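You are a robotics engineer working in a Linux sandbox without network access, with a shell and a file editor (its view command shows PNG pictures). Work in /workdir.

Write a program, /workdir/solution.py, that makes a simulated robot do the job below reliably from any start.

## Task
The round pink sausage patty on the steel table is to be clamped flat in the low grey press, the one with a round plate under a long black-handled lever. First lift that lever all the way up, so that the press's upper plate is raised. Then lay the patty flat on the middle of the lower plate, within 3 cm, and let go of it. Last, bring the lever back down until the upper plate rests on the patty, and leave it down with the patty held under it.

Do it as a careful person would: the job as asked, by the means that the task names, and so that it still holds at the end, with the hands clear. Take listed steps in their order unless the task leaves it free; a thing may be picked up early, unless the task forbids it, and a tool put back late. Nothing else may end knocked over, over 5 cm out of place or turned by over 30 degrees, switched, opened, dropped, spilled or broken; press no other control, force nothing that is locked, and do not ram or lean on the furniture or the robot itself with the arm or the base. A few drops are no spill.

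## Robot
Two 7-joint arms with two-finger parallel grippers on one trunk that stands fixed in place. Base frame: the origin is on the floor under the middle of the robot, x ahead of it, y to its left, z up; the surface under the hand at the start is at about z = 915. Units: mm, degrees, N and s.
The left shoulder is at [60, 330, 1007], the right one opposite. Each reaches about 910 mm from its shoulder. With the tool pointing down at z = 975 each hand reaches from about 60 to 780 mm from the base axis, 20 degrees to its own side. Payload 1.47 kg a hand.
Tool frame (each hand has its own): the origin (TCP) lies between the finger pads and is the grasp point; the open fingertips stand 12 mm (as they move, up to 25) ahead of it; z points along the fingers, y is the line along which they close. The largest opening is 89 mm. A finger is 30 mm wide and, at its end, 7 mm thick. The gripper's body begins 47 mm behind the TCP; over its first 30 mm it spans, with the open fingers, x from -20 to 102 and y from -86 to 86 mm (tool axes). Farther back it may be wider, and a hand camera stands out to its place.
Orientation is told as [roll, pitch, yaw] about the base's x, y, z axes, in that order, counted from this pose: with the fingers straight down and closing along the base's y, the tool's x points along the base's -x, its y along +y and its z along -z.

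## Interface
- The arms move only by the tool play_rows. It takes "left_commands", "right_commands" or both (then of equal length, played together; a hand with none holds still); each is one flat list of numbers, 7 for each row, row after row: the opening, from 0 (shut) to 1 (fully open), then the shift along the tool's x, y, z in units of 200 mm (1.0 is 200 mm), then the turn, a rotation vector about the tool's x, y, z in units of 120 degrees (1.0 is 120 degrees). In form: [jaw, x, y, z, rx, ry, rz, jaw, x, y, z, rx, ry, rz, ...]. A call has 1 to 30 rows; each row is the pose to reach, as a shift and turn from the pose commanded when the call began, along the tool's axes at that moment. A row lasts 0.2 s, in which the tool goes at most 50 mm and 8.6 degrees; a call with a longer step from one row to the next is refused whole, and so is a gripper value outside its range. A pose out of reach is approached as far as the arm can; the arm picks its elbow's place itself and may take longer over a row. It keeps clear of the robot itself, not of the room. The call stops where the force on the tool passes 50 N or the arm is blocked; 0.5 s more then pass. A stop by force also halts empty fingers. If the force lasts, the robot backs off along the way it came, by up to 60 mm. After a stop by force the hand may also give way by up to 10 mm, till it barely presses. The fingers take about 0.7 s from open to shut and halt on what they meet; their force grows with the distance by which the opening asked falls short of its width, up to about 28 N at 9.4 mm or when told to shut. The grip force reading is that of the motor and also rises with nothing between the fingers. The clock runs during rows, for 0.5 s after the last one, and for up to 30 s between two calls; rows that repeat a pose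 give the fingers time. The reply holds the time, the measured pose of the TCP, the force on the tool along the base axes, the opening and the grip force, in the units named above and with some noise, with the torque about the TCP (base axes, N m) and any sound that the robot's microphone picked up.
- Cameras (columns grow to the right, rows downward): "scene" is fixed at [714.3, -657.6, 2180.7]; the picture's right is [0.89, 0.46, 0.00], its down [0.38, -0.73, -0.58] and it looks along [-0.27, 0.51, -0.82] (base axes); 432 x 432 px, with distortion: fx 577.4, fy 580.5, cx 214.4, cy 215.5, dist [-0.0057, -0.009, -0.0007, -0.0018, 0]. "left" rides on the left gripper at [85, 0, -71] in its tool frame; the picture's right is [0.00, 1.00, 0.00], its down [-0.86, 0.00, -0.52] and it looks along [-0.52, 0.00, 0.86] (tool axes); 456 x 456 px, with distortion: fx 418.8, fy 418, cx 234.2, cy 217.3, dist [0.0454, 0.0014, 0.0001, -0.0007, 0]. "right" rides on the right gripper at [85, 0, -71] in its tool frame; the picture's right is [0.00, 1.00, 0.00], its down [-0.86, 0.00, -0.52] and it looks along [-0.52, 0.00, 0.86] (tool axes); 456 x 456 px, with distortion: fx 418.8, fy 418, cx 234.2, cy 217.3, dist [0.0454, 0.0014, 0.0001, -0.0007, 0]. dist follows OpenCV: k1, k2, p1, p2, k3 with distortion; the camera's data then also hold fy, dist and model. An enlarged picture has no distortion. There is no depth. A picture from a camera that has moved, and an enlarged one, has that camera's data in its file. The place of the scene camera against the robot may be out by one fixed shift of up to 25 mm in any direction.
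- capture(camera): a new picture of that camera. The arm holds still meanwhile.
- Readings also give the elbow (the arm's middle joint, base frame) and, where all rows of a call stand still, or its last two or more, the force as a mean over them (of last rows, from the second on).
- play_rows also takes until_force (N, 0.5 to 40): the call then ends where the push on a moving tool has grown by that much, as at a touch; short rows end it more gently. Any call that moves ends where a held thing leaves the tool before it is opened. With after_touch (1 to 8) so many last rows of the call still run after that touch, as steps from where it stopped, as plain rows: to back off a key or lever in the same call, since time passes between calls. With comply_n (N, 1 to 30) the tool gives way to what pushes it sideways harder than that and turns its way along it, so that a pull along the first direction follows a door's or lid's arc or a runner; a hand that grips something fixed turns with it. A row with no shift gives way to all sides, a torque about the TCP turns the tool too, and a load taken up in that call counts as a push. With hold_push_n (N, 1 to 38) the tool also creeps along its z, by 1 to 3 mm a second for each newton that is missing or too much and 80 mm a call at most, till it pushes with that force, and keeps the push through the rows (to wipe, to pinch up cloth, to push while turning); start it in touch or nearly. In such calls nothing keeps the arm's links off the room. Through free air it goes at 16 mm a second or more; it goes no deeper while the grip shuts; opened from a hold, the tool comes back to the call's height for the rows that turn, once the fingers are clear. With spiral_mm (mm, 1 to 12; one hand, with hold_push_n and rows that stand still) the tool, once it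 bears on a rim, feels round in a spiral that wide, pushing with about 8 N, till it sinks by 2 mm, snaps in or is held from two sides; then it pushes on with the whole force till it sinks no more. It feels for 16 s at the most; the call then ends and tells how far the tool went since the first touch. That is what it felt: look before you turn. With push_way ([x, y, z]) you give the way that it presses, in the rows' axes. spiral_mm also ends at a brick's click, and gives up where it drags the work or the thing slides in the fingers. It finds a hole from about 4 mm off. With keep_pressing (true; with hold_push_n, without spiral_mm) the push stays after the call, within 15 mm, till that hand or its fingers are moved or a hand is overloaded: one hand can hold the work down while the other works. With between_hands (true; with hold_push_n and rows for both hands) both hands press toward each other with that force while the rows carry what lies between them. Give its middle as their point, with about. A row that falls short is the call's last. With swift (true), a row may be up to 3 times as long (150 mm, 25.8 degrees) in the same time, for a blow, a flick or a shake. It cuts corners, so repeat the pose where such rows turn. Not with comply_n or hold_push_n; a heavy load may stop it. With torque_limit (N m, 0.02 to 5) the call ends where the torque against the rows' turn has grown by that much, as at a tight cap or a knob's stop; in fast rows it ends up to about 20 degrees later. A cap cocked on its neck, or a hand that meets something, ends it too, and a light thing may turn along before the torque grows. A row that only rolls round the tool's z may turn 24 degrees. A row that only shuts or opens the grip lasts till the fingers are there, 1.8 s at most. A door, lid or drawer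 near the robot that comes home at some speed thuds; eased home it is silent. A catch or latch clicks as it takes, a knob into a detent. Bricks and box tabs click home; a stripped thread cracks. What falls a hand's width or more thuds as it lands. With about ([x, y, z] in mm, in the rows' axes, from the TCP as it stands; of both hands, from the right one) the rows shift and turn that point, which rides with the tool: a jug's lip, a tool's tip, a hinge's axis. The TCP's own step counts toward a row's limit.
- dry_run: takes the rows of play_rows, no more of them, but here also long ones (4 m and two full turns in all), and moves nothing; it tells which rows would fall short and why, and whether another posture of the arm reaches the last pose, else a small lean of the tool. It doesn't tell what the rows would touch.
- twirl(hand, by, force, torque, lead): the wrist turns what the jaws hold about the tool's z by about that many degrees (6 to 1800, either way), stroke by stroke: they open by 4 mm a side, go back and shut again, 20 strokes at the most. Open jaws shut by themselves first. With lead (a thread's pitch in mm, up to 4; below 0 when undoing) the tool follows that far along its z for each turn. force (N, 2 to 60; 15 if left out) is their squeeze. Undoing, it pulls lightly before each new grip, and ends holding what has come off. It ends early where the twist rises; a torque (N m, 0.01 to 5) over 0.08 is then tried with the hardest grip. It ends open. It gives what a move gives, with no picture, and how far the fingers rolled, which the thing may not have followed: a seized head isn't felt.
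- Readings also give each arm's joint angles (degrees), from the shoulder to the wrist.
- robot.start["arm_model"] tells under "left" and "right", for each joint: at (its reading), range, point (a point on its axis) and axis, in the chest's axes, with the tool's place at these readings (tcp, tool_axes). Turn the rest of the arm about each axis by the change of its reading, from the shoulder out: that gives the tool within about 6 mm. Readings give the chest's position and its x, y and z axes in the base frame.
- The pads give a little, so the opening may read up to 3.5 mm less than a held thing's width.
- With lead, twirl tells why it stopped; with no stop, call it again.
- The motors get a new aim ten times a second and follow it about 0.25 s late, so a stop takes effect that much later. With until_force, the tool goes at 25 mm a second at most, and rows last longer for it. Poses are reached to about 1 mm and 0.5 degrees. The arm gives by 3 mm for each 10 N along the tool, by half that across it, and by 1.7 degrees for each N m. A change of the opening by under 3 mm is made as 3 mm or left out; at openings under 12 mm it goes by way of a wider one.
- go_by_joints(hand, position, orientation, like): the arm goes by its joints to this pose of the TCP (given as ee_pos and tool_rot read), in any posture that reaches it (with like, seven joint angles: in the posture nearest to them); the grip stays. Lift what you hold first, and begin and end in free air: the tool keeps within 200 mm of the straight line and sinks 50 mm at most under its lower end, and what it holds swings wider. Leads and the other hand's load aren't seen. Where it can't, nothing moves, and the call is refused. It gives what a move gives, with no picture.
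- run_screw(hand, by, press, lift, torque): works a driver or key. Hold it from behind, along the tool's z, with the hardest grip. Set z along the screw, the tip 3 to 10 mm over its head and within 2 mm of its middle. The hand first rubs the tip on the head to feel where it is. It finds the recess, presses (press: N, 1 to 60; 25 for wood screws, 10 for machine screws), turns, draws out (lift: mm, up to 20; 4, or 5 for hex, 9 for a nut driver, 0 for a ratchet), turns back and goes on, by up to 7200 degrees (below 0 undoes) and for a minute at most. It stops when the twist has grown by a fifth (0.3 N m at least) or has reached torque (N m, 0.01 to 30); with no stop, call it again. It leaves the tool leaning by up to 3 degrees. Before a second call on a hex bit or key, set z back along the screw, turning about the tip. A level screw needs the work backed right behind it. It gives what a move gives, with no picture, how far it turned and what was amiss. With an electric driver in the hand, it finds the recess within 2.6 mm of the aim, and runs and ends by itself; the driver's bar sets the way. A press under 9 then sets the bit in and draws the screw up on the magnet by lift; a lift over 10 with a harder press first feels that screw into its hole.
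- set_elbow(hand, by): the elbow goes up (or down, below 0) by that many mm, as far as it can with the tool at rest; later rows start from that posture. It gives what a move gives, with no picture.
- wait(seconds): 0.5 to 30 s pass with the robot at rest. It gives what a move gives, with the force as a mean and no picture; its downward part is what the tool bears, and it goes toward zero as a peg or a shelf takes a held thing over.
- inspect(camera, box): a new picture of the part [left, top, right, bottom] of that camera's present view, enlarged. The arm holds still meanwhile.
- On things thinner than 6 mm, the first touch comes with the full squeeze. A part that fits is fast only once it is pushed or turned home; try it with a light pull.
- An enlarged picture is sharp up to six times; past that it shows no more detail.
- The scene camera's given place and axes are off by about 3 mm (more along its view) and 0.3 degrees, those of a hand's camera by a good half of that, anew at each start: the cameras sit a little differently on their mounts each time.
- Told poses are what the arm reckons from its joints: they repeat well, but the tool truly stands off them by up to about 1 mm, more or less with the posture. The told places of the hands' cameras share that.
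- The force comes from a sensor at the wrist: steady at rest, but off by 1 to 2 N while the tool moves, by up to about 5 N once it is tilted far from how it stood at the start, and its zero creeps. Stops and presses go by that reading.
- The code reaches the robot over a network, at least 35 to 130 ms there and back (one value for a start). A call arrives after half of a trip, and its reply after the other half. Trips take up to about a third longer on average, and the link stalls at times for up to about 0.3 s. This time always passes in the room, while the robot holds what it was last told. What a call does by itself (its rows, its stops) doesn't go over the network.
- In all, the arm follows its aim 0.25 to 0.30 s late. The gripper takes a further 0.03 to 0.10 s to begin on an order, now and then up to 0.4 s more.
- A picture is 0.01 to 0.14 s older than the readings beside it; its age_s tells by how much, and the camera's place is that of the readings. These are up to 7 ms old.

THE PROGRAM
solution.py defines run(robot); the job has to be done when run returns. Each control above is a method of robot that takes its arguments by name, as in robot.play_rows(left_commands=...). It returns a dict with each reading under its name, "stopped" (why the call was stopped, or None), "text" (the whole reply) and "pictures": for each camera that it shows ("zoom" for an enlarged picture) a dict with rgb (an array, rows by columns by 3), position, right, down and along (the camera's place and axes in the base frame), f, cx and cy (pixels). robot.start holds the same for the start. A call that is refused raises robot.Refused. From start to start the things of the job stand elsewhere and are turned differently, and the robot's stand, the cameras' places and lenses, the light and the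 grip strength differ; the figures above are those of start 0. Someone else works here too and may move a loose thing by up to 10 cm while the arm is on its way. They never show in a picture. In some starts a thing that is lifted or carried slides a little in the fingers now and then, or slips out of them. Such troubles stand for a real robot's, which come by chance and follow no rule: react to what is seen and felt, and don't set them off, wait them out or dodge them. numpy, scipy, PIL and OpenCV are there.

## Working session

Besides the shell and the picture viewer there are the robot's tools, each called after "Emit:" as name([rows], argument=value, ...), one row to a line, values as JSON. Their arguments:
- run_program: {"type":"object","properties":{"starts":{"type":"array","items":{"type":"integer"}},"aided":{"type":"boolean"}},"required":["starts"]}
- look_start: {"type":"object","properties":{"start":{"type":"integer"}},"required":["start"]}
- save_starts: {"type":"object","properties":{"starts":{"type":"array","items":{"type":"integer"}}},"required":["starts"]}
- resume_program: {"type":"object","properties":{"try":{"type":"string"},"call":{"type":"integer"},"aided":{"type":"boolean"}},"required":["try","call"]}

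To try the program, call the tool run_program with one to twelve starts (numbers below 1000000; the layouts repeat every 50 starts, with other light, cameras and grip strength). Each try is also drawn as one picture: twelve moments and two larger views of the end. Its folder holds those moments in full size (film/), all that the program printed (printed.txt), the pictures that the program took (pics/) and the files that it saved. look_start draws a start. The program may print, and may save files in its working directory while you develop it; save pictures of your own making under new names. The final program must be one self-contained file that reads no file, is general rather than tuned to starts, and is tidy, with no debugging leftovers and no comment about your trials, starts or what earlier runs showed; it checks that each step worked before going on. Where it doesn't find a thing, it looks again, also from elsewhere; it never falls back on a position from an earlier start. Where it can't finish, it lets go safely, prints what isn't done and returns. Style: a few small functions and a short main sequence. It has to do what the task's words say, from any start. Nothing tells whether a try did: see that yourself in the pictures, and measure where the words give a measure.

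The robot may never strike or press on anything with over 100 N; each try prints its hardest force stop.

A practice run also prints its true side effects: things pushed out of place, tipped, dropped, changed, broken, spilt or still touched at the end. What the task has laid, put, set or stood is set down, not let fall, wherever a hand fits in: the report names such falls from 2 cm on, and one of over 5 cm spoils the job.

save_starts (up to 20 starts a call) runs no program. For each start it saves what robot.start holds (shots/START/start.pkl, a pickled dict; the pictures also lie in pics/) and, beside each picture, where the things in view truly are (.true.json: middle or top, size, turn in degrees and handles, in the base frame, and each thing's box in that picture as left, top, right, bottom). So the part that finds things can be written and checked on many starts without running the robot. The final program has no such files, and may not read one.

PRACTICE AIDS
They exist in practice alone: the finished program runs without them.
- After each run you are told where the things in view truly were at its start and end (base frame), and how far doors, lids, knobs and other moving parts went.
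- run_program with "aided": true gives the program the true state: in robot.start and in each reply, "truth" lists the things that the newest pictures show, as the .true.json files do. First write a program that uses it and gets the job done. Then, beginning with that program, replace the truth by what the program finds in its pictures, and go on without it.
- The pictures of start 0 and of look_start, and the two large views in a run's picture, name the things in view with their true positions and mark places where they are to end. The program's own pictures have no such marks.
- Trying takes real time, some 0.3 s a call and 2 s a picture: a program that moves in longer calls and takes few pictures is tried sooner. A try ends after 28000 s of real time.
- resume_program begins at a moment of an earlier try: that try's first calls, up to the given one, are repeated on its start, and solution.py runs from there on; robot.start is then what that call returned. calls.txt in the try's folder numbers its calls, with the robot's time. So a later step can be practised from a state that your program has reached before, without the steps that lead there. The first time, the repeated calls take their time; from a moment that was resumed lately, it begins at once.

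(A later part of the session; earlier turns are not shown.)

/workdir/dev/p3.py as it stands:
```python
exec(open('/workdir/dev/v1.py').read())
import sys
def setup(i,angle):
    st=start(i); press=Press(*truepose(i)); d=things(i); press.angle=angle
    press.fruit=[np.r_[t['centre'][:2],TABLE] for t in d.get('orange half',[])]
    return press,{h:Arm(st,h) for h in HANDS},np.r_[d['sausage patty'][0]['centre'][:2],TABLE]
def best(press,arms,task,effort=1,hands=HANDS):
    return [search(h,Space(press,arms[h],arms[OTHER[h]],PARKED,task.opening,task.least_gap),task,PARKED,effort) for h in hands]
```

```bash
cd /workdir && cat src/d_move.py src/e_job.py
```

```text
# ---------------------------------------------------------------- moving

class Body:
    """The robot, with its latest readings and the opening that each hand was last told."""

    def __init__(self, robot):
        self.robot, self.readings = robot, robot.start
        self.arms = {hand: Arm(robot.start, hand) for hand in HANDS}
        self.jaw = {hand: JAW_OPEN for hand in HANDS}
        self.scene_shift = np.zeros(3)

    def read(self, hand, name):
        return np.array(self.readings[f"{hand}_{name}"], float)

    def pose(self, hand):
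        turned = Rotation.from_euler("xyz", self.read(hand, "tool_rot"), degrees=True)
        return self.read(hand, "ee_pos"), turned.as_matrix() @ TOOL_DOWN

    def picture(self, camera):
        picture = dict(self.robot.capture(camera=camera)["pictures"][camera])
        picture["position"] = np.array(picture["position"]) + self.scene_shift * (camera == "scene")
        return picture

    def space(self, press, hand, opening, least_gap=0.0, other_q=PARKED):
        return Space(press, self.arms[hand], self.arms[OTHER[hand]], other_q, opening, least_gap)

    def play(self, hand, poses, **options):
        """Play one row for each pose, counted from where the hand is measured; True unless stopped."""
        place, axes = self.pose(hand)
        rows = [np.r_[self.jaw[hand] / JAW_OPEN, (p - place) @ axes / 200, spin(axes.T @ a) / 120] for p, a in poses]
        self.readings = self.robot.play_rows(**{f"{hand}_commands": np.ravel(rows).tolist()}, **options)
        return not self.readings["stopped"]

    def follow(self, hand, places, axes, pace, **options):
        """Move through the poses, by at most pace mm a row; True unless stopped."""
        poses = [self.pose(hand)]
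        for place, turned in zip(np.reshape(places, (-1, 3)), np.reshape(axes, (-1, 3, 3))):
            start, start_axes = poses[-1]
            twist = spin(start_axes.T @ turned)
            count = int(max(np.linalg.norm(place - start) / pace, np.linalg.norm(twist) / min(pace / 3, 6))) + 1
            poses += [(between(start, place, share),
                       start_axes @ Rotation.from_rotvec(twist * share, degrees=True).as_matrix())
                      for share in np.arange(1, count + 1) / count]
        return all(self.play(hand, poses[k:k + 30], **options) for k in range(1, len(poses), 30))

    def grip(self, hand, opening):
        """Move the fingers and tell the opening at which they halt."""
        if opening != self.jaw[hand]:
            self.jaw[hand] = opening
            self.play(hand, [self.pose(hand)] * 3)
        return self.read(hand, "opening")

    def let_go(self, hand, opening):
        """Open the fingers and draw them back along their own length."""
        self.grip(hand, opening)
        place, axes = self.pose(hand)
        for _ in range(3):
            if self.follow(hand, place - 85 * axes[:, 2], axes, 15, until_force=15):
                return

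    def go(self, hand, q):
        """One short move by the joints; True unless it is refused or stopped."""
        place, axes, _ = self.arms[hand].pose(q[None])
        orientation = Rotation.from_matrix(axes[0] @ TOOL_DOWN).as_euler("xyz", degrees=True)
        try:
            self.readings = self.robot.go_by_joints(hand=hand, position=place[0].tolist(),
                                                    orientation=orientation.tolist(), like=q.tolist())
        except self.robot.Refused:
            return False
        return not self.readings["stopped"]

    def travel(self, press, hand, goal):
        """Take the empty hand to a posture, by a route that keeps clear of everything known."""
        for attempt in range(5):
            q = self.read(hand, "joint angles")
            if np.abs(q - goal).max() < 1:
                return
            other_q = self.read(OTHER[hand], "joint angles")
            space = self.space(press, hand, self.jaw[hand], 35 + press.doubt, other_q)
            corners = joint_route(space, q, goal, straight=attempt == 0)
            if corners is not None and all(self.go(hand, stop) for stop in split_route(corners)):
                return
        raise Trouble(f"the {hand} arm found no free way")

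    def park(self, press, hands=HANDS):
        for hand in hands:
            if np.abs(self.read(hand, "joint angles") - PARKED).max() > 10:
                self.travel(press, hand, PARKED)

    def plan(self, press, task, efforts=EFFORTS):
        """The better of the two hands' plans for a task, or None."""
        plans = []
        for effort, enough in efforts:
            plans += [search(hand, self.space(press, hand, task.opening, task.least_gap), task,
                             self.read(hand, "joint angles"), effort) for hand in HANDS]
            best = max(plans, key=lambda plan: plan.score)
            if best.room > enough:
                break
        return best if best.room > LEAST_ROOM else None

    def take_up(self, press, plan, opening):
        """Go to the first pose of a plan, with the other arm out of the way."""
        self.park(press, [OTHER[plan.hand]])
        self.grip(plan.hand, opening)
        self.travel(press, plan.hand, plan.q)


# ---------------------------------------------------------------- the job

def look_at(body, press, place):
    """A hand camera's picture of a place, or None where no hand gets there."""
    plan = body.plan(press, view_task(press, place))
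    if plan is None:
        return None
    body.take_up(press, plan, JAW_OPEN)
    return body.picture(plan.hand)


def press_pictures(body):
    """Pictures in which to search for the press: as the robot stands, then with the arms drawn back."""
    yield body.picture("scene")
    yield from (body.picture(hand) for hand in HANDS)
    body.park(Press(5000, 0, 0))
    yield body.picture("scene")
    yield from (body.picture(hand) for hand in HANDS)


def locate_press(body):
    """Find the press from afar, measure it from nearby, and correct the scene camera's place by it."""
    for picture in press_pictures(body):
        rough = fit_press(picture, press_guesses(picture))
        if rough is not None:
            break
    else:
        raise Trouble("the press was not found")
    rough.doubt = 25
    for along in (150, 90, 200):
        picture = look_at(body, rough, rough.to_base(on_lever(0, along)))
        press = picture and fit_press(picture, rough.stand + rng.uniform(-1, 1, (8000, 3)) * [45, 45, 4])
        if press is not None:
            note_fruit(picture, press)
            body.park(press)
            picture = body.picture("scene")
            from_afar = fit_press(picture, press.stand + rng.uniform(-1, 1, (8000, 3)) * [45, 45, 3])
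            if from_afar is not None:
                body.scene_shift = press.to_base(PLATE) - from_afar.to_base(PLATE)
            picture["position"] += body.scene_shift
            note_fruit(picture, press)
            press.patty = find_patty(picture, on_bench(press, 4))
            return press
    raise Trouble("the press could not be measured")


def held_angle(body, press, hand, way):
    """The lever's angle, from the pose of the hand whose trailing finger pushes the handle."""
    place, axes = body.pose(hand)
    u, _, z = press.to_own(place + PAD_MIDDLE * axes[:, 2]) - HINGE
    radius, slack = np.hypot(u, z), body.read(hand, "opening") / 2 - HANDLE_RADIUS
    lead = (radius - BAR_END) * np.sin(np.radians(HANDLE_BEND)) + way * slack
    return np.degrees(np.arctan2(z, u) - lead / radius)


def feel_end(body, press, hand, way):
    """Push the lever on by half degrees; True once the force rises above that of the hinge's friction."""
    hinge, step = press.to_base(HINGE), press.axes @ turn("y", -0.5 * way) @ press.axes.T
    forces = [body.read(hand, "force")]
    for _ in range(22):
        place, axes = body.pose(hand)
        moved = body.follow(hand, hinge + step @ (place - hinge), step @ axes, 10)
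        press.angle = held_angle(body, press, hand, way)
        forces.append(body.read(hand, "force"))
        rise = np.median(forces[:3], 0) - forces[-1]
        if not moved or (np.linalg.norm(rise) > 6.5 and rise @ unit(step @ (place - hinge) + hinge - place) > 3):
            return True
    return False


def swing_lever(body, press, plan, goal):
    """With a finger on each face of the handle, swing the lever till it bears, and ease off; True if it bore."""
    hand, start, way = plan.hand, press.angle, np.sign(goal - press.angle)

    def move(angles):
        shares = ((angles - start) / (goal - start)).clip(0, 1)
        return body.follow(hand, *cage_poses(press, plan.choice[None], angles, shares), 14)

    body.grip(hand, JAW_CAGE)
    stops = 0
    for stretch in [5] + [9] * 20:
        left = way * (goal - press.angle)
        if left < 5 or stops > 1:
            break
        stops += not move(press.angle + way * np.linspace(0, min(left - 3, stretch), 5)[1:])
        press.angle = held_angle(body, press, hand, way)
    bears = left < 5 and feel_end(body, press, hand, way)
    for _ in range(8):
        move(np.array([press.angle]))
        if body.read(hand, "opening") < JAW_CAGE + 1:
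            break
    return bears


def work_lever(body, press, goal):
    """Take the handle between the fingers, swing the lever till it bears, and let go; True if it did."""
    plan = body.plan(press, lever_task(press, goal))
    if plan is None:
        raise Trouble("no hand can reach the lever")
    hand = plan.hand
    body.take_up(press, plan, JAW_CLEAR)
    bears = (body.follow(hand, plan.places[1:3], plan.axes[1:3], 20, until_force=8)
             and body.grip(hand, HANDLE_RADIUS) > 1.5 * HANDLE_RADIUS
             and swing_lever(body, press, plan, goal))
    body.let_go(hand, JAW_CLEAR)
    body.park(press)
    return bears and abs(press.angle - goal) < 4


def set_lever(body, press, goal):
    """Bring the lever to its goal, and see that it stays there."""
    for _ in range(5):
        done = work_lever(body, press, goal)
        seen = lever_angle(body.picture("scene"), press)
        if done and (seen is None or abs(seen - press.angle) < 12):
            return
        if seen is not None and abs(seen - press.angle) >= 12:
            press.angle = seen
    raise Trouble(f"the lever stands at about {press.angle:.0f} degrees, not at {goal:.0f}")


def seek_patty(body, press, hint, misses):
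    """Look for the patty with the scene camera, then with the hands' cameras: at the hint, then all over."""
    body.park(press)
    picture = body.picture("scene")
    note_fruit(picture, press)
    patty = find_patty(picture, apart_from(on_bench(press), misses, 30))
    for spot in [hint, *press.to_base(LOOKOUTS)]:
        if patty is None:
            picture = look_at(body, press, spot)
            patty = picture and find_patty(picture, on_bench(press), 0.6)
    if patty is None:
        raise Trouble("it was not found")
    return patty


def plan_carry(body, press, patty):
    """A plan and its goal: the plate or, where that is tight, a free spot from which the plate can be served."""
    plate = goal = press.to_base(PLATE)
    plan = body.plan(press, patty_task(press, patty, plate))
    room = plan.room if plan else 0
    for spot in apart_from(press.to_base(RELAYS), [patty, *press.fruit], 80):
        if room > 0.5:
            break
        onward = body.plan(press, patty_task(press, spot, plate), EFFORTS[:2])
        first = onward and body.plan(press, patty_task(press, patty, spot), EFFORTS[:2])
        if first and min(first.room, onward.room) - 0.1 > room:
            plan, goal, room = first, spot, min(first.room, onward.room) - 0.1
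    return plan, goal


def home_in(body, press, plan, patty, goal):
    """Fit the plan to the patty as the hand sees it, come nearer, and see that it is still there; else None."""
    hand, space = plan.hand, body.space(press, plan.hand, JAW_OPEN)
    picture = body.picture(hand)
    note_fruit(picture, press)
    seen = find_patty(picture, on_bench(press, patty, 200))
    if seen is None or np.linalg.norm(seen - patty) > 20:
        return None
    ways = screen(space, patty_task(press, seen, goal).ways(plan.choice[None]))
    if rate(space, ways, body.read(hand, "joint angles")[None], 10)[0][0] < min(0.35, plan.room / 3):
        return None
    if body.follow(hand, ways.places[0, :GRASP], plan.axes[:GRASP], 15, until_force=8):
        again = find_patty(body.picture(hand), on_bench(press, seen, 200))
        if again is not None and (np.abs((again - seen) @ plan.axes[GRASP]) < [10, 3, 10]).all():
            return plan._replace(places=ways.places[0])
    body.follow(hand, ways.places[0, HOVER], plan.axes[HOVER], 15)
    return None


def ease_down(body, hand, place, axes):
    """Move the last stretch slowly, and stop at a touch; True if that was at the place."""
    for _ in range(2):
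        body.follow(hand, place, axes, 2, until_force=4)
        if np.linalg.norm(body.pose(hand)[0] - place) < 5:
            return True
    return False


def pinch_patty(body, plan):
    """Lower the open fingers round the patty and close them lightly; True if it is between them."""
    hand, places, axes = plan.hand, plan.places, plan.axes
    body.follow(hand, between(places[NEAR], places[GRASP], 0.5), axes[GRASP], 5, until_force=4)
    return (ease_down(body, hand, places[GRASP], axes[GRASP])
            and any(body.grip(hand, opening) > opening + 1.3 for opening in (JAW_PATTY, JAW_PATTY - 3.1)))


def carry_patty(body, plan, goal):
    """Carry the held patty over the goal and lower it; if the way is barred, lower it where it is."""
    hand, places, axes = plan.hand, plan.places, plan.axes
    if (body.follow(hand, places[LIFTED], axes[LIFTED], 8)
            and body.follow(hand, places[LIFTED + 1:OVER + 1], axes[LIFTED + 1:OVER + 1], 20)):
        end = places[LAID] - 2 * UP
    else:
        end = np.r_[body.pose(hand)[0][:2], places[LAID, 2] - goal[2] + TABLE]
    if body.read(hand, "opening") > body.jaw[hand] + 0.7:
        ease_down(body, hand, end, body.pose(hand)[1])


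def move_patty(body, press, patty):
    """Take the patty toward the plate once. Gives where it was looked for afterwards, and where it showed."""
    plan, goal = plan_carry(body, press, patty)
    if plan is None:
        return patty, None
    hand = plan.hand
    body.take_up(press, plan, JAW_OPEN)
    plan = home_in(body, press, plan, patty, goal)
    if plan is not None:
        if pinch_patty(body, plan):
            carry_patty(body, plan, goal)
        patty = np.r_[body.pose(hand)[0][:2], TABLE]
        body.let_go(hand, JAW_OPEN)
    return patty, find_patty(body.picture(hand), on_bench(press, patty, 200))


def lay_patty(body, press):
    """Get the patty onto the middle of the lower plate, and see it lying there."""
    plate, patty, misses = press.to_base(PLATE), None, []
    hint, press.patty = plate if press.patty is None else press.patty, None
    for _ in range(25):
        if patty is None:
            patty = seek_patty(body, press, hint, misses)
        if np.linalg.norm(patty - plate) < NEAR_ENOUGH:
            return
        hint, patty = move_patty(body, press, patty)
        if patty is None:
            misses.append(hint)
        if len(misses) > 7:
            break
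    raise Trouble("it could not be brought onto the plate")


def is_clamped(body, press):
    """The lever came to bear before the plates met, and the patty doesn't show beside them."""
    plate = press.to_base(PLATE)
    press.patty = find_patty(body.picture("scene"), apart_from(on_bench(press, plate, 140), [plate], 30), 0.6)
    return press.patty is None and press.angle > LEVER_EMPTY + 0.5


def run(robot):
    body = Body(robot)
    try:
        press = locate_press(body)
        for _ in range(3):
            set_lever(body, press, LEVER_UP)
            lay_patty(body, press)
            set_lever(body, press, LEVER_ON_PATTY)
            if is_clamped(body, press):
                return
        raise Trouble("it did not stay under the upper plate")
    except (Trouble, robot.Refused) as trouble:
        print("The patty is not clamped in the press:", trouble)
```

```bash
cd /workdir && ls; ls runs 2>/dev/null | tail -40; cat dev/lg.sh; cat dev/log.py; cat dev/p8.py
```

```text
build.sh
dev
mont.py
pics
runs
shots
solution.py
src
src_bak2
src_bak3
start0
tab.py
004_start2
005_start2
006_start2
007_start2
008_start2
009_start2
010_start2
011_start2
012_start0
012_start1
012_start22
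012_start23
012_start3
012_start30
012_start4
012_start41
012_start49
012_start5
012_start6
012_start7
013_start22
013_start23
013_start30
013_start36
013_start37
013_start41
013_start57
013_start7
013_start73
013_start8
013_start80
013_start9
014_start73
015_start57
#!/bin/sh
# lg.sh run  -> compact log
sed -E 's/, /,/g; s/ +/ /g; s/\[ /[/g; s/; the commanded.*//; s/stopped in row/STOP/; s/\((left|right) hand\)//' /workdir/runs/$1/log.txt


# ---- development logging
import time as _t
_print = print
_file = open('log.txt', 'w')
def print(*a):
    _print(*a, file=_file, flush=True)
    if str(a[0]).startswith('The '): _print(*a)
np.set_printoptions(suppress=True, precision=1, linewidth=200)
class _Log:
    def __init__(s, r): s.r, s.start, s.Refused, s.n = r, r.start, r.Refused, 0
    def __getattr__(s, name):
        def call(**kw):
            s.n += 1
            try: L = getattr(s.r, name)(**kw)
            except s.r.Refused as e:
                print(f'#{s.n}', name, 'REFUSED', e, {k: np.round(v, 1) if isinstance(v, list) and len(v) < 9 else v for k, v in kw.items() if 'commands' not in k}); raise
            if name in ('capture', 'inspect'): print(f'#{s.n}', name, kw, *[(t['name'][-6:], t.get('now'), t['centre']) for t in L.get('truth', []) if t['name'] in ('tortilla press lever', 'sausage patty')]); return L
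            h = kw.get('hand') or ('left' if 'left_commands' in kw else 'right')
            x = f"n{len(kw[h + '_commands']) // 7}" if name == 'play_rows' else 'dq%.0f' % np.abs(np.array(kw['like']) - L[h + '_joint angles']).max() if 'like' in kw else ''
            print(f'#{s.n}', name[:4], x, L['time_s'], h[0], L[h + '_ee_pos'], L[h + '_tool_rot'], 'F', L[h + '_force'], 'op', L[h + '_opening'], L[h + '_grip_force'], 'q', np.round(L[h + '_joint angles']).astype(int), (L['stopped'] or '')[:110], *[f"LEVER {t['now']}" for t in L.get('truth', []) if t['name'] == 'tortilla press lever'])
            if 'short' in L['text']: print('   TEXT', L['text'][:300])
            return L
        return call
def _show(v):
    if isinstance(v, Press): return f'Press {v.stand} fruit {v.fruit}'
    if isinstance(v, Plan): return f'Plan {v.hand} score {v.score:.2f} room {v.room:.2f} choice {(v.choice * 100).round()} q {v.q.round()}'
    if isinstance(v, tuple): return '(' + ', '.join(map(_show, v)) + ')'
    return str(v)
def _trace(name, extra=None):
    f = globals()[name]
    def g(*a, **k):
        t = _t.process_time(); v = f(*a, **k)
        print('>>', name, _show(v), extra(*a) if extra else '', f'[{_t.process_time() - t:.1f}s]'); return v
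    globals()[name] = g
for _n in 'fit_press lever_angle search find_patty plan_carry ease_down pinch_patty carry_patty home_in is_clamped'.split(): _trace(_n)
_trace('note_fruit', lambda p, press: press.fruit)
_trace('work_lever', lambda b, press, g: f'angle {press.angle:.1f}')
_fd = find_disc
def find_disc(pic, im, c, r, h):
    v = _fd(pic, im, c, r, h)
    if r == PATTY_RADIUS: print('   disc', v[0], round(v[1], 2))
    return v
_run = run
def run(robot): _run(_Log(robot))
from p3 import *
exec(open('/workdir/src/d_move.py').read()); exec(open('/workdir/src/e_job.py').read())
FR={7:[[746.8,-218.1],[726.1,-133.1]],23:[[690.5,-54.5],[659.7,30.3]],30:[[743.,-53],[708.9,31.3]]}
class R: pass
def world(i):
    press,arms,patty=setup(i,5); r=R(); r.start=dict(start(i))
    for h in HANDS: r.start[h+'_joint angles']=PARKED
    body=Body(r)
    pic=load(f'/workdir/shots/{i}/pics/000_scene.png'); far=fit_press(pic,press.stand+rng.uniform(-1,1,(8000,3))*[45,45,3])
    if far: pic['position']=pic['position']+press.to_base(PLATE)-far.to_base(PLATE)
    note_fruit(pic,press)
    return body,press,patty
def sh(p): return 'NONE' if p is None else f'{p.hand[0]} {p.room:.2f} {(p.choice*100).round().astype(int)}'
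if __name__=='__main__':
  for i in (ALL[int(sys.argv[1])::2] if len(sys.argv)==2 else map(int,sys.argv[1:])):
    body,press,patty=world(i); press.patty=patty; t0=time.time()
    up=body.plan(press,lever_task(press,100)); press.patty=None; press.angle=100
    p,g=plan_carry(body,press,patty); down=body.plan(press,lever_task(press,1))
    print(i,len(press.fruit),'up',sh(up),'| patty',sh(p),press.to_own(g)[:2].round(),'| down',sh(down),'%.0fs'%(time.time()-t0),flush=True)
```

```bash
cd /workdir && grep -n "on_bench(press, 4)" src/*.py src_bak3/*.py; dev/lg.sh 013_start9 | grep -v "^>> search" | cut -c1-170 | head -150
```

```text
src/e_job.py:44:            press.patty = find_patty(picture, on_bench(press, 4))
src_bak3/b_vision.py:175:    places, image = on_bench(press, 4), orangeness(picture)
src_bak3/e_job.py:44:            press.patty = find_patty(picture, on_bench(press, 4))
src_bak3/e_job.py:127:    picture, places = body.picture("scene"), on_bench(press, 4)
src_bak3/e_job.py:161:    places = on_bench(press, 4)
src_bak3/e_job.py:248:    places = on_bench(press, 4)
#1 capture {'camera': 'scene'}
>> fit_press Press [619.6 -148.9 174.9] fruit [] [0.9s]
#2 go_b dq1 5.9 l [289.6,310.1,1268.9] [5.8,0.2,-26.5] F [0.5,0.7,0.4] op 88.8 0.1 q [-56 -44 25 94 17 121 126] 
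#3 go_b dq1 7.2 l [244.0,299.7,1304.9] [10.1,3.3,-52.0] F [-1.2,1.3,0.2] op 88.8 0.0 q [-47 -46 20 89 12 124 104] 
#4 go_b dq0 8.5 l [197.9,302.7,1315.0] [9.0,8.3,-80.9] F [-0.5,1.1,0.4] op 88.8 0.2 q [-39 -49 14 89 8 127 76] 
#5 go_b dq0 9.9 l [151.7,313.3,1321.1] [5.1,12.2,-109.7] F [-0.5,0.6,0.3] op 88.8 0.0 q [-31 -52 10 89 3 130 48] 
#6 go_b dq0 11.2 l [114.0,313.4,1341.6] [3.8,16.0,-144.8] F [-1.0,1.0,0.3] op 88.8 0.1 q [-15 -53 5 84 1 133 24] 
#7 go_b dq0 12.5 l [80.4,330.5,1355.7] [0.1,20.2,179.8] F [-0.8,0.5,0.1] op 88.8 0.0 q [0 -55 0 80 0 135 0] 
#8 go_b dq1 15.1 r [390.5,-71.6,1372.5] [13.5,-13.4,11.5] F [-0.5,0.0,0.6] op 88.8 0.0 q [42 3 -10 45 10 114 -156] 
#9 go_b dq1 16.6 r [471.6,-121.5,1273.9] [-10.5,-7.4,0.8] F [-0.2,0.2,-0.1] op 88.8 0.1 q [34 13 1 49 -15 118 -152] 
#10 go_b dq1 17.9 r [479.1,-139.7,1227.6] [-0.3,10.0,-24.4] F [-0.5,0.0,0.1] op 88.8 0.0 q [22 16 -3 51 9 120 -132] 
#11 go_b dq2 19.1 r [494.0,-162.6,1217.3] [-0.1,30.8,-49.3] F [-0.2,-0.2,0.0] op 88.8 0.1 q [10 20 -6 53 32 124 -113] 
#12 capture {'camera': 'right'}
>> fit_press Press [638.1 -156.4 176.4] fruit [] [0.2s]
>> note_fruit None [array([516. , 38.3,915. ]),array([497.7,123.4,915. ])] [0.1s]
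#13 go_b dq7 22.2 r [444.1,-192.8,1254.8] [-5.5,16.9,-76.5] F [-0.4,-0.3,-0.3] op 88.8 0.1 q [16 3 -8 66 19 118 -88] 
#14 go_b dq1 23.5 r [389.7,-225.3,1282.2] [2.0,4.2,-101.1] F [-0.1,-0.2,0.5] op 88.8 0.0 q [9 -14 5 78 4 112 -64] 
#15 go_b dq1 24.6 r [311.9,-201.9,1267.3] [6.0,-6.5,-97.1] F [-0.3,0.4,0.3] op 88.8 0.1 q [6 -27 17 90 -1 114 -62] 
#16 go_b dq1 26.2 r [209.7,-275.3,1335.0] [11.1,6.8,-138.6] F [-0.1,0.1,-0.1] op 88.8 0.1 q [3 -41 8 85 -1 124 -31] 
#17 go_b dq0 28.5 r [81.5,-330.2,1355.1] [-0.1,20.0,-179.7] F [0.0,0.0,0.0] op 88.8 0.0 q [0 -55 0 80 0 135 0] 
#18 capture {'camera': 'scene'}
>> fit_press Press [624. -143.4 176.4] fruit [] [0.3s]
>> note_fruit None [array([509.8, 38.7,915. ]),array([492.5,126.6,915. ])] [0.2s]
 disc [364.9 -107.3 915. ] 0.0
>> find_patty None [0.0s]
#19 play n3 32.5 l [80.6,330.0,1355.1] [0.2,20.1,180.0] F [-0.9,0.8,0.5] op 56.0 0.0 q [0 -55 0 80 0 135 0] 
#20 go_b dq1 33.8 l [164.4,229.4,1313.1] [10.0,10.7,158.5] F [-0.5,0.4,0.5] op 56.0 0.1 q [2 -48 4 93 19 126 -6] 
#21 go_b dq0 35.1 l [208.4,130.9,1264.0] [28.7,7.9,144.8] F [-0.4,-1.2,-0.2] op 56.0 0.0 q [2 -41 7 106 38 117 -13] 
#22 go_b dq3 36.3 l [232.8,48.0,1221.1] [51.1,7.9,141.2] F [-0.3,-2.4,-0.3] op 56.0 0.1 q [6 -33 9 118 56 107 -18] 
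#23 go_b dq2 37.5 l [260.0,-11.1,1178.0] [73.0,5.9,148.0] F [-1.2,-3.2,-1.5] op 56.0 0.1 q [6 -26 13 131 76 99 -26] 
#24 go_b dq3 38.7 l [294.7,-42.4,1112.0] [88.5,-3.3,160.7] F [-1.1,-3.5,-1.2] op 56.0 0.0 q [8 -18 15 144 94 89 -33] 
#25 go_b dq4 39.9 l [316.4,-40.2,1009.7] [92.2,-17.9,176.7] F [-2.2,-3.6,-1.1] op 56.0 0.1 q [10 -11 18 156 113 81 -40] 
#26 play n6 44.1 l [310.9,-129.4,1013.2] [92.1,-18.3,177.1] F [-1.8,-3.6,-1.1] op 56.0 0.0 q [17 -2 26 146 126 70 -42] 
#27 play n3 45.7 l [311.2,-129.2,1013.5] [92.2,-18.3,177.2] F [-1.4,-3.1,0.6] op 23.6 27.5 q [17 -2 26 146 126 70 -42] 
#28 play n3 47.1 l [311.2,-129.3,1013.6] [92.2,-18.3,177.2] F [-1.4,-3.5,-1.1] op 30.4 0.0 q [17 -2 26 146 126 70 -42] 
#29 play n4 48.6 l [315.6,-129.6,1035.3] [92.7,-22.7,176.1] F [-4.8,-2.7,-16.8] op 33.2 7.7 q [17 -5 25 145 125 70 -34] 
#30 play n4 50.0 l [328.7,-130.3,1079.9] [95.2,-29.8,174.9] F [-7.8,-0.2,-15.8] op 33.2 8.0 q [17 -8 24 142 124 70 -21] 
#31 play n4 51.6 l [348.5,-132.5,1123.7] [98.2,-38.0,173.6] F [-8.5,-1.7,-14.9] op 33.2 8.3 q [17 -10 23 138 123 68 -8] 
#32 play n4 53.0 l [374.0,-134.2,1162.9] [101.7,-46.1,171.6] F [-11.8,-0.9,-13.3] op 33.2 7.8 q [16 -10 22 133 122 66 4] 
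#33 play n4 54.4 l [405.5,-136.9,1199.4] [106.4,-53.4,168.4] F [-14.1,-0.9,-10.5] op 33.2 7.6 q [16 -7 21 126 122 64 16] 
#34 play n4 55.8 l [440.8,-139.1,1230.1] [110.9,-61.1,165.8] F [-14.7,-3.1,-9.2] op 32.8 7.8 q [15 -4 20 119 120 60 27] 
#35 play n4 57.4 l [480.7,-141.9,1255.7] [120.4,-68.3,158.0] F [-16.9,-4.1,-5.9] op 32.8 7.7 q [15 0 20 110 119 57 37] 
#36 play n4 58.8 l [523.5,-144.8,1274.9] [135.9,-75.2,144.9] F [-17.2,-5.8,-3.5] op 32.8 8.1 q [15 6 20 101 117 52 48] 
#37 play n4 60.2 l [567.6,-147.7,1288.2] [163.3,-80.4,119.8] F [-17.7,-9.2,-0.3] op 33.2 8.4 q [16 12 20 91 112 46 60] 
#38 play n4 61.7 l [613.3,-151.1,1294.9] [-147.8,-80.3,72.7] F [-17.5,-12.3,3.8] op 33.2 8.5 q [14 20 24 80 105 41 72] 
#39 play n4 63.1 l [659.5,-151.8,1293.4] [-116.7,-76.4,44.2] F [-16.5,-13.7,5.6] op 33.2 8.0 q [17 28 22 69 97 37 85] 
#40 play n4 64.5 l [700.7,-152.2,1286.7] [-101.2,-70.6,31.3] F [-15.7,-14.3,7.7] op 33.2 8.4 q [20 36 18 57 88 34 101] 
#41 play n1 65.5 l [703.1,-152.1,1286.3] [-99.9,-70.5,30.0] F [-15.1,-14.7,7.6] op 33.2 8.3 q [20 37 18 55 87 34 102] 
#42 play n1 66.4 l [706.3,-152.1,1285.4] [-98.4,-70.0,28.6] F [-15.1,-13.9,6.8] op 33.2 9.3 q [21 38 17 54 86 35 104] 
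#43 play n1 67.2 l [708.7,-152.5,1285.0] [-99.1,-69.5,29.3] F [-15.1,-14.9,8.3] op 33.2 8.5 q [21 38 17 53 86 35 105] 
#44 play n1 68.1 l [711.4,-152.0,1284.3] [-97.6,-69.2,28.0] F [-15.1,-14.3,7.5] op 33.2 8.5 q [21 39 17 52 84 35 106] 
#45 play n1 69.0 l [714.5,-152.3,1283.6] [-96.5,-68.6,26.6] F [-15.0,-14.4,8.3] op 33.2 8.0 q [22 40 16 50 83 36 109] 
#46 play n1 69.8 l [717.2,-152.3,1282.9] [-96.0,-68.4,26.3] F [-15.3,-13.9,8.4] op 33.2 8.1 q [22 41 16 50 83 35 110] 
#47 play n1 70.6 l [719.1,-152.1,1282.5] [-95.1,-68.0,25.6] F [-17.4,-13.0,7.8] op 33.6 9.3 q [22 42 15 48 82 36 111] 
#48 play n1 71.5 l [719.6,-152.3,1282.2] [-95.8,-67.5,25.4] F [-23.8,-10.2,5.4] op 34.4 12.0 q [22 42 15 47 82 37 112] 
#49 play n1 72.4 l [718.7,-152.1,1282.5] [-96.4,-68.5,28.1] F [-17.8,-8.6,6.9] op 33.6 9.8 q [22 41 16 50 83 34 109] 
#50 play n1 73.2 l [718.5,-152.4,1282.5] [-96.7,-68.5,28.2] F [-13.0,-7.0,6.8] op 32.4 6.7 q [22 41 16 50 83 34 109] 
#51 play n1 74.0 l [717.7,-153.1,1281.9] [-97.0,-68.6,28.3] F [-9.0,-4.5,6.1] op 32.0 4.6 q [22 40 16 50 84 34 108] 
#52 play n1 74.9 l [717.1,-154.1,1280.0] [-96.5,-68.8,27.4] F [-7.0,-2.7,4.4] op 31.2 3.3 q [22 41 16 50 83 34 108] 
#53 play n1 75.8 l [717.1,-154.8,1279.6] [-96.2,-68.7,27.3] F [-5.1,-2.9,0.5] op 30.8 1.6 q [22 40 16 50 83 34 108] 
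#54 play n3 77.5 l [719.7,-155.3,1271.1] [-94.3,-68.5,26.1] F [-2.3,-2.7,-0.4] op 55.6 0.1 q [22 41 16 51 83 33 108] 
#55 play n6 81.5 l [687.8,-77.1,1268.5] [-94.2,-68.5,26.0] F [-2.1,-3.6,-0.3] op 55.6 0.1 q [10 23 20 77 95 40 96] 
#56 go_b dq2 82.9 l [483.2,-25.3,1411.5] [65.0,-37.0,-157.5] F [-1.2,-3.1,-0.5] op 55.6 0.1 q [4 -3 15 78 64 72 64] 
#57 go_b dq1 84.5 l [303.5,132.3,1402.3] [34.3,12.1,-168.5] F [-0.7,-1.1,-0.1] op 55.6 0.1 q [4 -29 6 79 31 103 32] 
#58 go_b dq0 86.0 l [80.2,330.2,1354.7] [0.2,20.3,179.8] F [-1.0,0.9,0.4] op 55.6 0.1 q [0 -55 0 80 0 135 0] 
>> work_lever True angle 99.8 [2.1s]
#59 capture {'camera': 'scene'}
>> lever_angle 100.5 [0.0s]
#60 capture {'camera': 'scene'}
>> note_fruit None [array([509.8, 38.7,915. ]),array([492.3,126.6,915. ])] [0.2s]
 disc [639.4 95.9 915. ] 1.0
>> find_patty [639.4 95.9 915. ] [0.3s]
>> plan_carry (Plan right score 0.86 room 1.00 choice [71. 13. 57. 4. 41. 46. 18. 44.] q [51. 26. -17. 83. 7. 50. 3.],[558.3 -151.4 930. ]) [2.1s]
#61 go_b dq0 91.0 r [347.8,-276.8,1353.9] [-5.4,20.1,-169.6] F [0.3,0.0,-0.1] op 88.8 0.0 q [16 -28 -6 81 3 107 1] 
#62 go_b dq2 92.3 r [544.9,-113.8,1228.5] [-5.5,20.2,-161.0] F [0.0,-0.2,0.5] op 88.8 0.1 q [32 -1 -10 82 4 79 2] 
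#63 go_b dq2 93.7 r [609.6,76.8,1019.8] [0.1,22.2,-149.9] F [0.1,-0.1,0.4] op 88.8 0.1 q [49 26 -16 83 5 50 4] 
#64 capture {'camera': 'right'}
>> note_fruit None [array([492.3,126.6,915. ]),array([515. , 38.6,915. ])] [0.1s]
 disc [643.3 96.4 915. ] 1.0
>> find_patty [643.3 96.4 915. ] [0.1s]
#65 play n5 97.7 r [630.3,91.1,970.7] [0.0,22.2,-149.9] F [-0.3,0.0,0.3] op 88.8 0.0 q [48 33 -14 80 7 46 3] 
#66 capture {'camera': 'right'}
 disc [644.1 94.9 915. ] 0.86
>> find_patty [644.1 94.9 915. ] [0.1s]
>> home_in Plan right score 0.86 room 1.00 choice [71. 13. 57. 4. 41. 46. 18. 44.] q [51. 26. -17. 83. 7. 50. 3.] [0.3s]
#67 play n4 99.3 r [635.6,91.7,954.8] [0.0,22.2,-149.9] F [-0.2,0.0,0.1] op 88.8 0.0 q [47 34 -14 80 7 44 3] 
#68 play n9 101.7 r [641.3,95.5,939.8] [0.0,22.2,-150.4] F [-0.2,0.1,0.3] op 88.8 0.0 q [47 36 -14 79 7 43 3] 
>> ease_down True [0.0s]
#69 play n3 104.1 r [641.3,95.4,940.2] [0.1,22.2,-150.4] F [0.0,-0.3,2.2] op 73.6 6.7 q [47 36 -14 79 7 43 3] 
>> pinch_patty True [0.0s]
#70 play n4 105.5 r [642.0,95.4,965.5] [0.0,22.1,-149.9] F [-0.1,-0.2,-0.8] op 73.6 6.0 q [46 36 -13 76 7 47 3] 
#71 play n18 109.8 r [556.9,-153.7,966.5] [-0.1,22.4,-131.9] F [0.0,-0.2,-0.3] op 73.6 6.3 q [32 -1 -16 125 19 38 -45] 
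#72 play n8 112.0 r [556.8,-153.3,955.3] [-0.1,22.3,-131.9] F [0.0,-0.1,0.5] op 73.6 5.9 q [32 0 -16 126 20 37 -46] STOP 8 : the force on the tool changed by as much as w
>> ease_down True [0.0s]
>> carry_patty None [0.0s]
#73 play n3 113.6 r [556.8,-153.3,955.3] [-0.1,22.3,-131.9] F [-0.2,-0.2,0.1] op 88.8 0.1 q [32 0 -16 126 20 37 -46] 
#74 play n6 117.7 r [535.9,-177.3,1034.4] [-0.1,22.4,-131.9] F [-0.2,-0.1,-0.2] op 88.8 0.0 q [30 -10 -16 123 13 49 -41] 
#75 capture {'camera': 'right'}
 disc [558.3 -151.2 930. ] 1.0
>> find_patty [558.3 -151.2 930. ] [0.1s]
#76 go_b dq1 121.0 r [458.0,-237.4,1203.6] [-3.3,22.6,-144.0] F [-0.3,0.0,-0.3] op 88.8 0.1 q [19 -25 -10 109 9 77 -28] 
#77 go_b dq0 123.2 r [297.4,-304.1,1321.5] [-2.2,20.3,-159.5] F [-0.2,-0.1,-0.2] op 88.8 0.0 q [10 -40 -5 94 4 106 -14] 
#78 go_b dq0 124.5 r [80.7,-329.5,1355.2] [0.1,20.3,-179.9] F [-0.1,-0.2,-0.1] op 88.8 0.0 q [0 -55 0 80 0 135 0] 
#79 go_b dq1 125.9 l [232.0,207.2,1371.3] [7.0,20.8,-178.8] F [-1.0,-0.5,0.2] op 55.6 0.0 q [-3 -39 12 80 12 116 16] 
#80 go_b dq2 127.1 l [347.9,78.9,1352.5] [23.4,14.3,-172.8] F [-1.0,0.2,0.1] op 55.6 0.1 q [-5 -24 23 80 24 98 31] 
#81 go_b dq2 128.2 l [432.4,-28.4,1331.0] [42.7,-3.7,-164.7] F [-0.7,-1.7,-0.8] op 55.6 0.1 q [-9 -8 34 79 38 80 45] 
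#82 go_by_joints REFUSED it found no way there; nothing moved {'hand': 'left','position': array([508.8, -91.8,1324.7]),'orientation': array([59.1, -32.5,-158.4]),'like': 
#83 go_b dq2 130.9 l [456.5,-54.1,1342.5] [44.5,-26.2,-145.0] F [-1.0,-1.5,-0.2] op 55.6 0.1 q [-9 -4 37 79 41 72 73] 
#84 go_b dq5 132.3 l [481.4,-72.0,1356.6] [33.9,-50.4,-120.1] F [-1.2,-2.0,-0.4] op 55.6 0.1 q [-8 -1 38 78 46 65 100] 
#85 go_b dq9 133.7 l [506.4,-82.5,1370.7] [-13.1,-65.1,-63.6] F [-1.5,-2.4,-0.5] op 55.6 0.1 q [-7 2 38 78 51 58 127] 
#86 go_b dq3 135.0 l [534.6,-85.1,1384.2] [-63.1,-49.2,-7.2] F [-1.3,-3.0,-1.1] op 55.6 0.0 q [-14 6 47 77 55 50 155] 
#87 go_b dq2 136.3 l [551.6,-106.9,1380.1] [-91.4,-27.9,11.0] F [-2.2,-3.3,-1.1] op 55.6 0.0 q [-27 13 67 83 78 40 153] 
#88 go_b dq0 137.6 l [562.7,-94.9,1383.2] [-105.5,-0.2,16.0] F [-3.0,-3.8,-0.8] op 55.6 0.2 q [-39 22 88 88 100 29 152] 
#89 go_b dq1 139.0 l [625.4,-75.7,1342.1] [-104.5,-33.6,26.7] F [-2.4,-3.3,-0.6] op 55.6 0.1 q [-30 30 78 84 89 28 120] 
#90 go_b dq2 140.5 l [682.6,-73.0,1271.8] [-107.4,-67.8,37.0] F [-2.4,-3.3,-0.7] op 55.6 0.1 q [-21 37 69 79 79 25 89] 
#91 play n6 144.8 l [714.3,-155.1,1283.3] [-106.8,-67.3,36.5] F [-2.1,-3.0,-1.2] op 55.6 0.0 q [6 47 54 54 62 22 105] 
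#92 play n3 146.4 l [714.6,-154.9,1282.9] [-106.7,-67.2,36.4] F [-1.8,-4.0,-0.6] op 23.6 28.0 q [6 47 54 54 62 22 105] 
#93 play n3 147.8 l [714.6,-154.9,1282.9] [-106.8,-67.2,36.4] F [-2.7,-3.0,-0.4] op 30.4 0.1 q [6 47 54 54 62 22 105] 
#94 play n4 149.3 l [698.4,-144.8,1281.1] [-111.7,-71.5,40.8] F [10.6,0.4,-5.7] op 32.8 6.7 q [-1 44 60 62 68 22 94] 
#95 play n4 150.7 l [662.3,-141.5,1285.8] [-125.1,-75.3,51.2] F [12.0,9.7,-10.5] op 33.2 10.0 q [-9 41 67 71 75 23 82] 
#96 play n4 152.1 l [612.2,-152.3,1295.4] [-150.8,-79.4,71.6] F [12.0,4.2,-5.4] op 32.4 8.3 q [-16 39 74 79 77 25 73] 
#97 play n4 153.5 l [563.5,-147.5,1287.7] [159.5,-80.3,118.2] F [11.4,1.0,0.0] op 32.0 7.0 q [-26 36 83 89 82 28 60] 
#98 play n4 155.0 l [517.7,-143.0,1273.1] [123.7,-75.6,151.0] F [10.2,0.7,4.2] op 32.0 6.8 q [-35 34 91 98 84 29 49] 
#99 play n4 156.4 l [476.1,-139.7,1251.0] [105.7,-68.9,166.5] F [9.7,1.2,5.3] op 32.0 6.9 q [-44 33 99 107 86 30 40] 
#100 play n4 157.8 l [436.6,-137.3,1224.0] [96.3,-61.4,173.5] F [9.3,1.4,5.5] op 32.0 6.7 q [-50 34 106 114 86 29 30] 
#101 play n4 159.2 l [401.7,-135.9,1192.2] [89.6,-53.5,178.3] F [9.9,0.4,5.0] op 32.0 6.3 q [-54 35 111 121 87 26 20] 
#102 play n4 160.7 l [370.5,-133.5,1156.8] [85.1,-44.7,-179.2] F [9.5,-0.6,5.4] op 31.6 6.9 q [-56 37 115 127 90 22 7] 
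#103 play n4 162.1 l [345.1,-132.8,1117.6] [82.0,-36.2,-177.3] F [7.3,-0.5,7.4] op 31.6 6.0 q [-56 37 116 132 98 19 -9] 
#104 play n4 163.5 l [325.2,-132.2,1074.2] [79.2,-27.2,-175.1] F [5.6,-3.0,8.3] op 31.6 5.9 q [-58 33 116 136 110 19 -29] 
#105 play n4 165.0 l [311.8,-130.7,1027.7] [77.1,-18.5,-173.3] F [3.1,-1.5,9.5] op 31.6 5.7 q [-60 25 117 139 122 24 -46] 
#106 play n4 166.5 l [309.3,-130.5,1009.9] [76.1,-14.5,-172.7] F [0.8,-1.8,11.1] op 31.6 5.7 q [-60 22 116 140 126 27 -52] 
#107 play n1 167.3 l [308.8,-130.6,1006.6] [76.5,-14.1,-172.6] F [0.6,-2.4,10.4] op 31.6 5.7 q [-61 21 116 141 128 28 -53] 
#108 play n1 168.1 l [308.3,-130.5,1003.6] [76.3,-13.6,-172.9] F [0.1,-2.1,10.8] op 31.6 5.8 q [-60 21 116 141 127 28 -54] 
#109 play n1 168.9 l [308.0,-130.6,1000.7] [76.7,-13.2,-172.9] F [1.0,-2.3,10.8] op 31.6 5.5 q [-60 20 115 141 128 30 -55] 
#110 play n1 169.8 l [307.5,-130.6,997.0] [76.5,-12.8,-172.7] F [0.4,-1.5,10.8] op 31.6 5.7 q [-60 19 115 142 129 30 -56] 
#111 play n1 170.6 l [307.2,-130.7,994.4] [76.8,-12.3,-172.6] F [1.0,-2.8,10.1] op 31.6 5.6 q [-60 19 115 142 130 31 -57] 
#112 play n1 171.5 l [307.1,-130.7,991.5] [76.9,-11.4,-172.8] F [0.3,-2.0,10.3] op 31.6 5.5 q [-61 17 116 142 130 32 -57] 
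#113 play n1 172.4 l [306.8,-130.7,989.9] [76.9,-11.4,-172.8] F [0.4,-3.8,10.8] op 31.6 6.0 q [-61 17 116 142 130 33 -57] 
#114 play n1 173.3 l [306.5,-130.9,986.4] [77.2,-10.7,-173.1] F [0.9,-3.4,11.2] op 31.6 6.3 q [-61 16 115 143 130 34 -58] 
#115 play n1 174.1 l [306.3,-130.6,984.2] [77.0,-10.3,-172.8] F [0.4,-2.9,12.0] op 31.6 6.3 q [-61 16 115 143 131 34 -59] 
#116 play n1 174.9 l [306.7,-130.8,982.5] [77.5,-9.8,-172.8] F [0.1,-3.3,13.9] op 32.0 7.3 q [-61 15 114 143 132 36 -60] 
#117 play n1 175.8 l [306.5,-130.9,981.5] [77.9,-9.4,-173.3] F [-0.6,-1.2,17.0] op 32.8 8.6 q [-61 15 114 143 131 37 -60] 
#118 play n1 176.6 l [307.0,-131.4,980.1] [77.9,-9.0,-173.3] F [-0.9,-0.2,20.5] op 33.2 10.6 q [-61 14 114 143 132 37 -60] 
#119 play n1 177.4 l [306.4,-130.6,980.8] [75.9,-9.7,-171.7] F [-0.8,-5.3,11.6] op 31.6 6.0 q [-61 16 116 143 133 33 -60] 
#120 play n1 178.3 l [307.1,-129.6,982.0] [75.5,-10.3,-172.1] F [-1.1,-7.5,5.9] op 30.8 3.8 q [-61 16 115 142 131 32 -58] 
#121 play n3 180.1 l [307.3,-129.6,982.0] [75.5,-10.3,-172.1] F [-1.5,-3.1,-0.8] op 55.6 0.1 q [-61 16 115 142 131 32 -59] 
#122 play n6 184.1 l [298.7,-44.9,999.3] [75.0,-10.2,-172.0] F [-1.5,-3.0,-1.0] op 55.6 0.1 q [-75 42 125 153 121 15 -61] 
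#123 go_b dq1 186.8 l [377.5,-110.9,1138.4] [93.3,33.8,174.2] F [-2.1,-3.6,-1.4] op 55.6 0.0 q [-59 36 107 130 90 38 -77] 
#124 go_b dq1 188.3 l [388.7,-117.4,1190.8] [57.0,76.7,119.8] F [-1.6,-3.9,-0.6] op 55.6 0.1 q [-43 30 89 106 59 63 -92] 
#125 go_b dq0 189.7 l [406.9,-61.3,1179.0] [-21.3,46.9,22.5] F [-0.7,-2.2,-0.6] op 55.6 0.1 q [-28 22 71 84 29 87 -108] 
```

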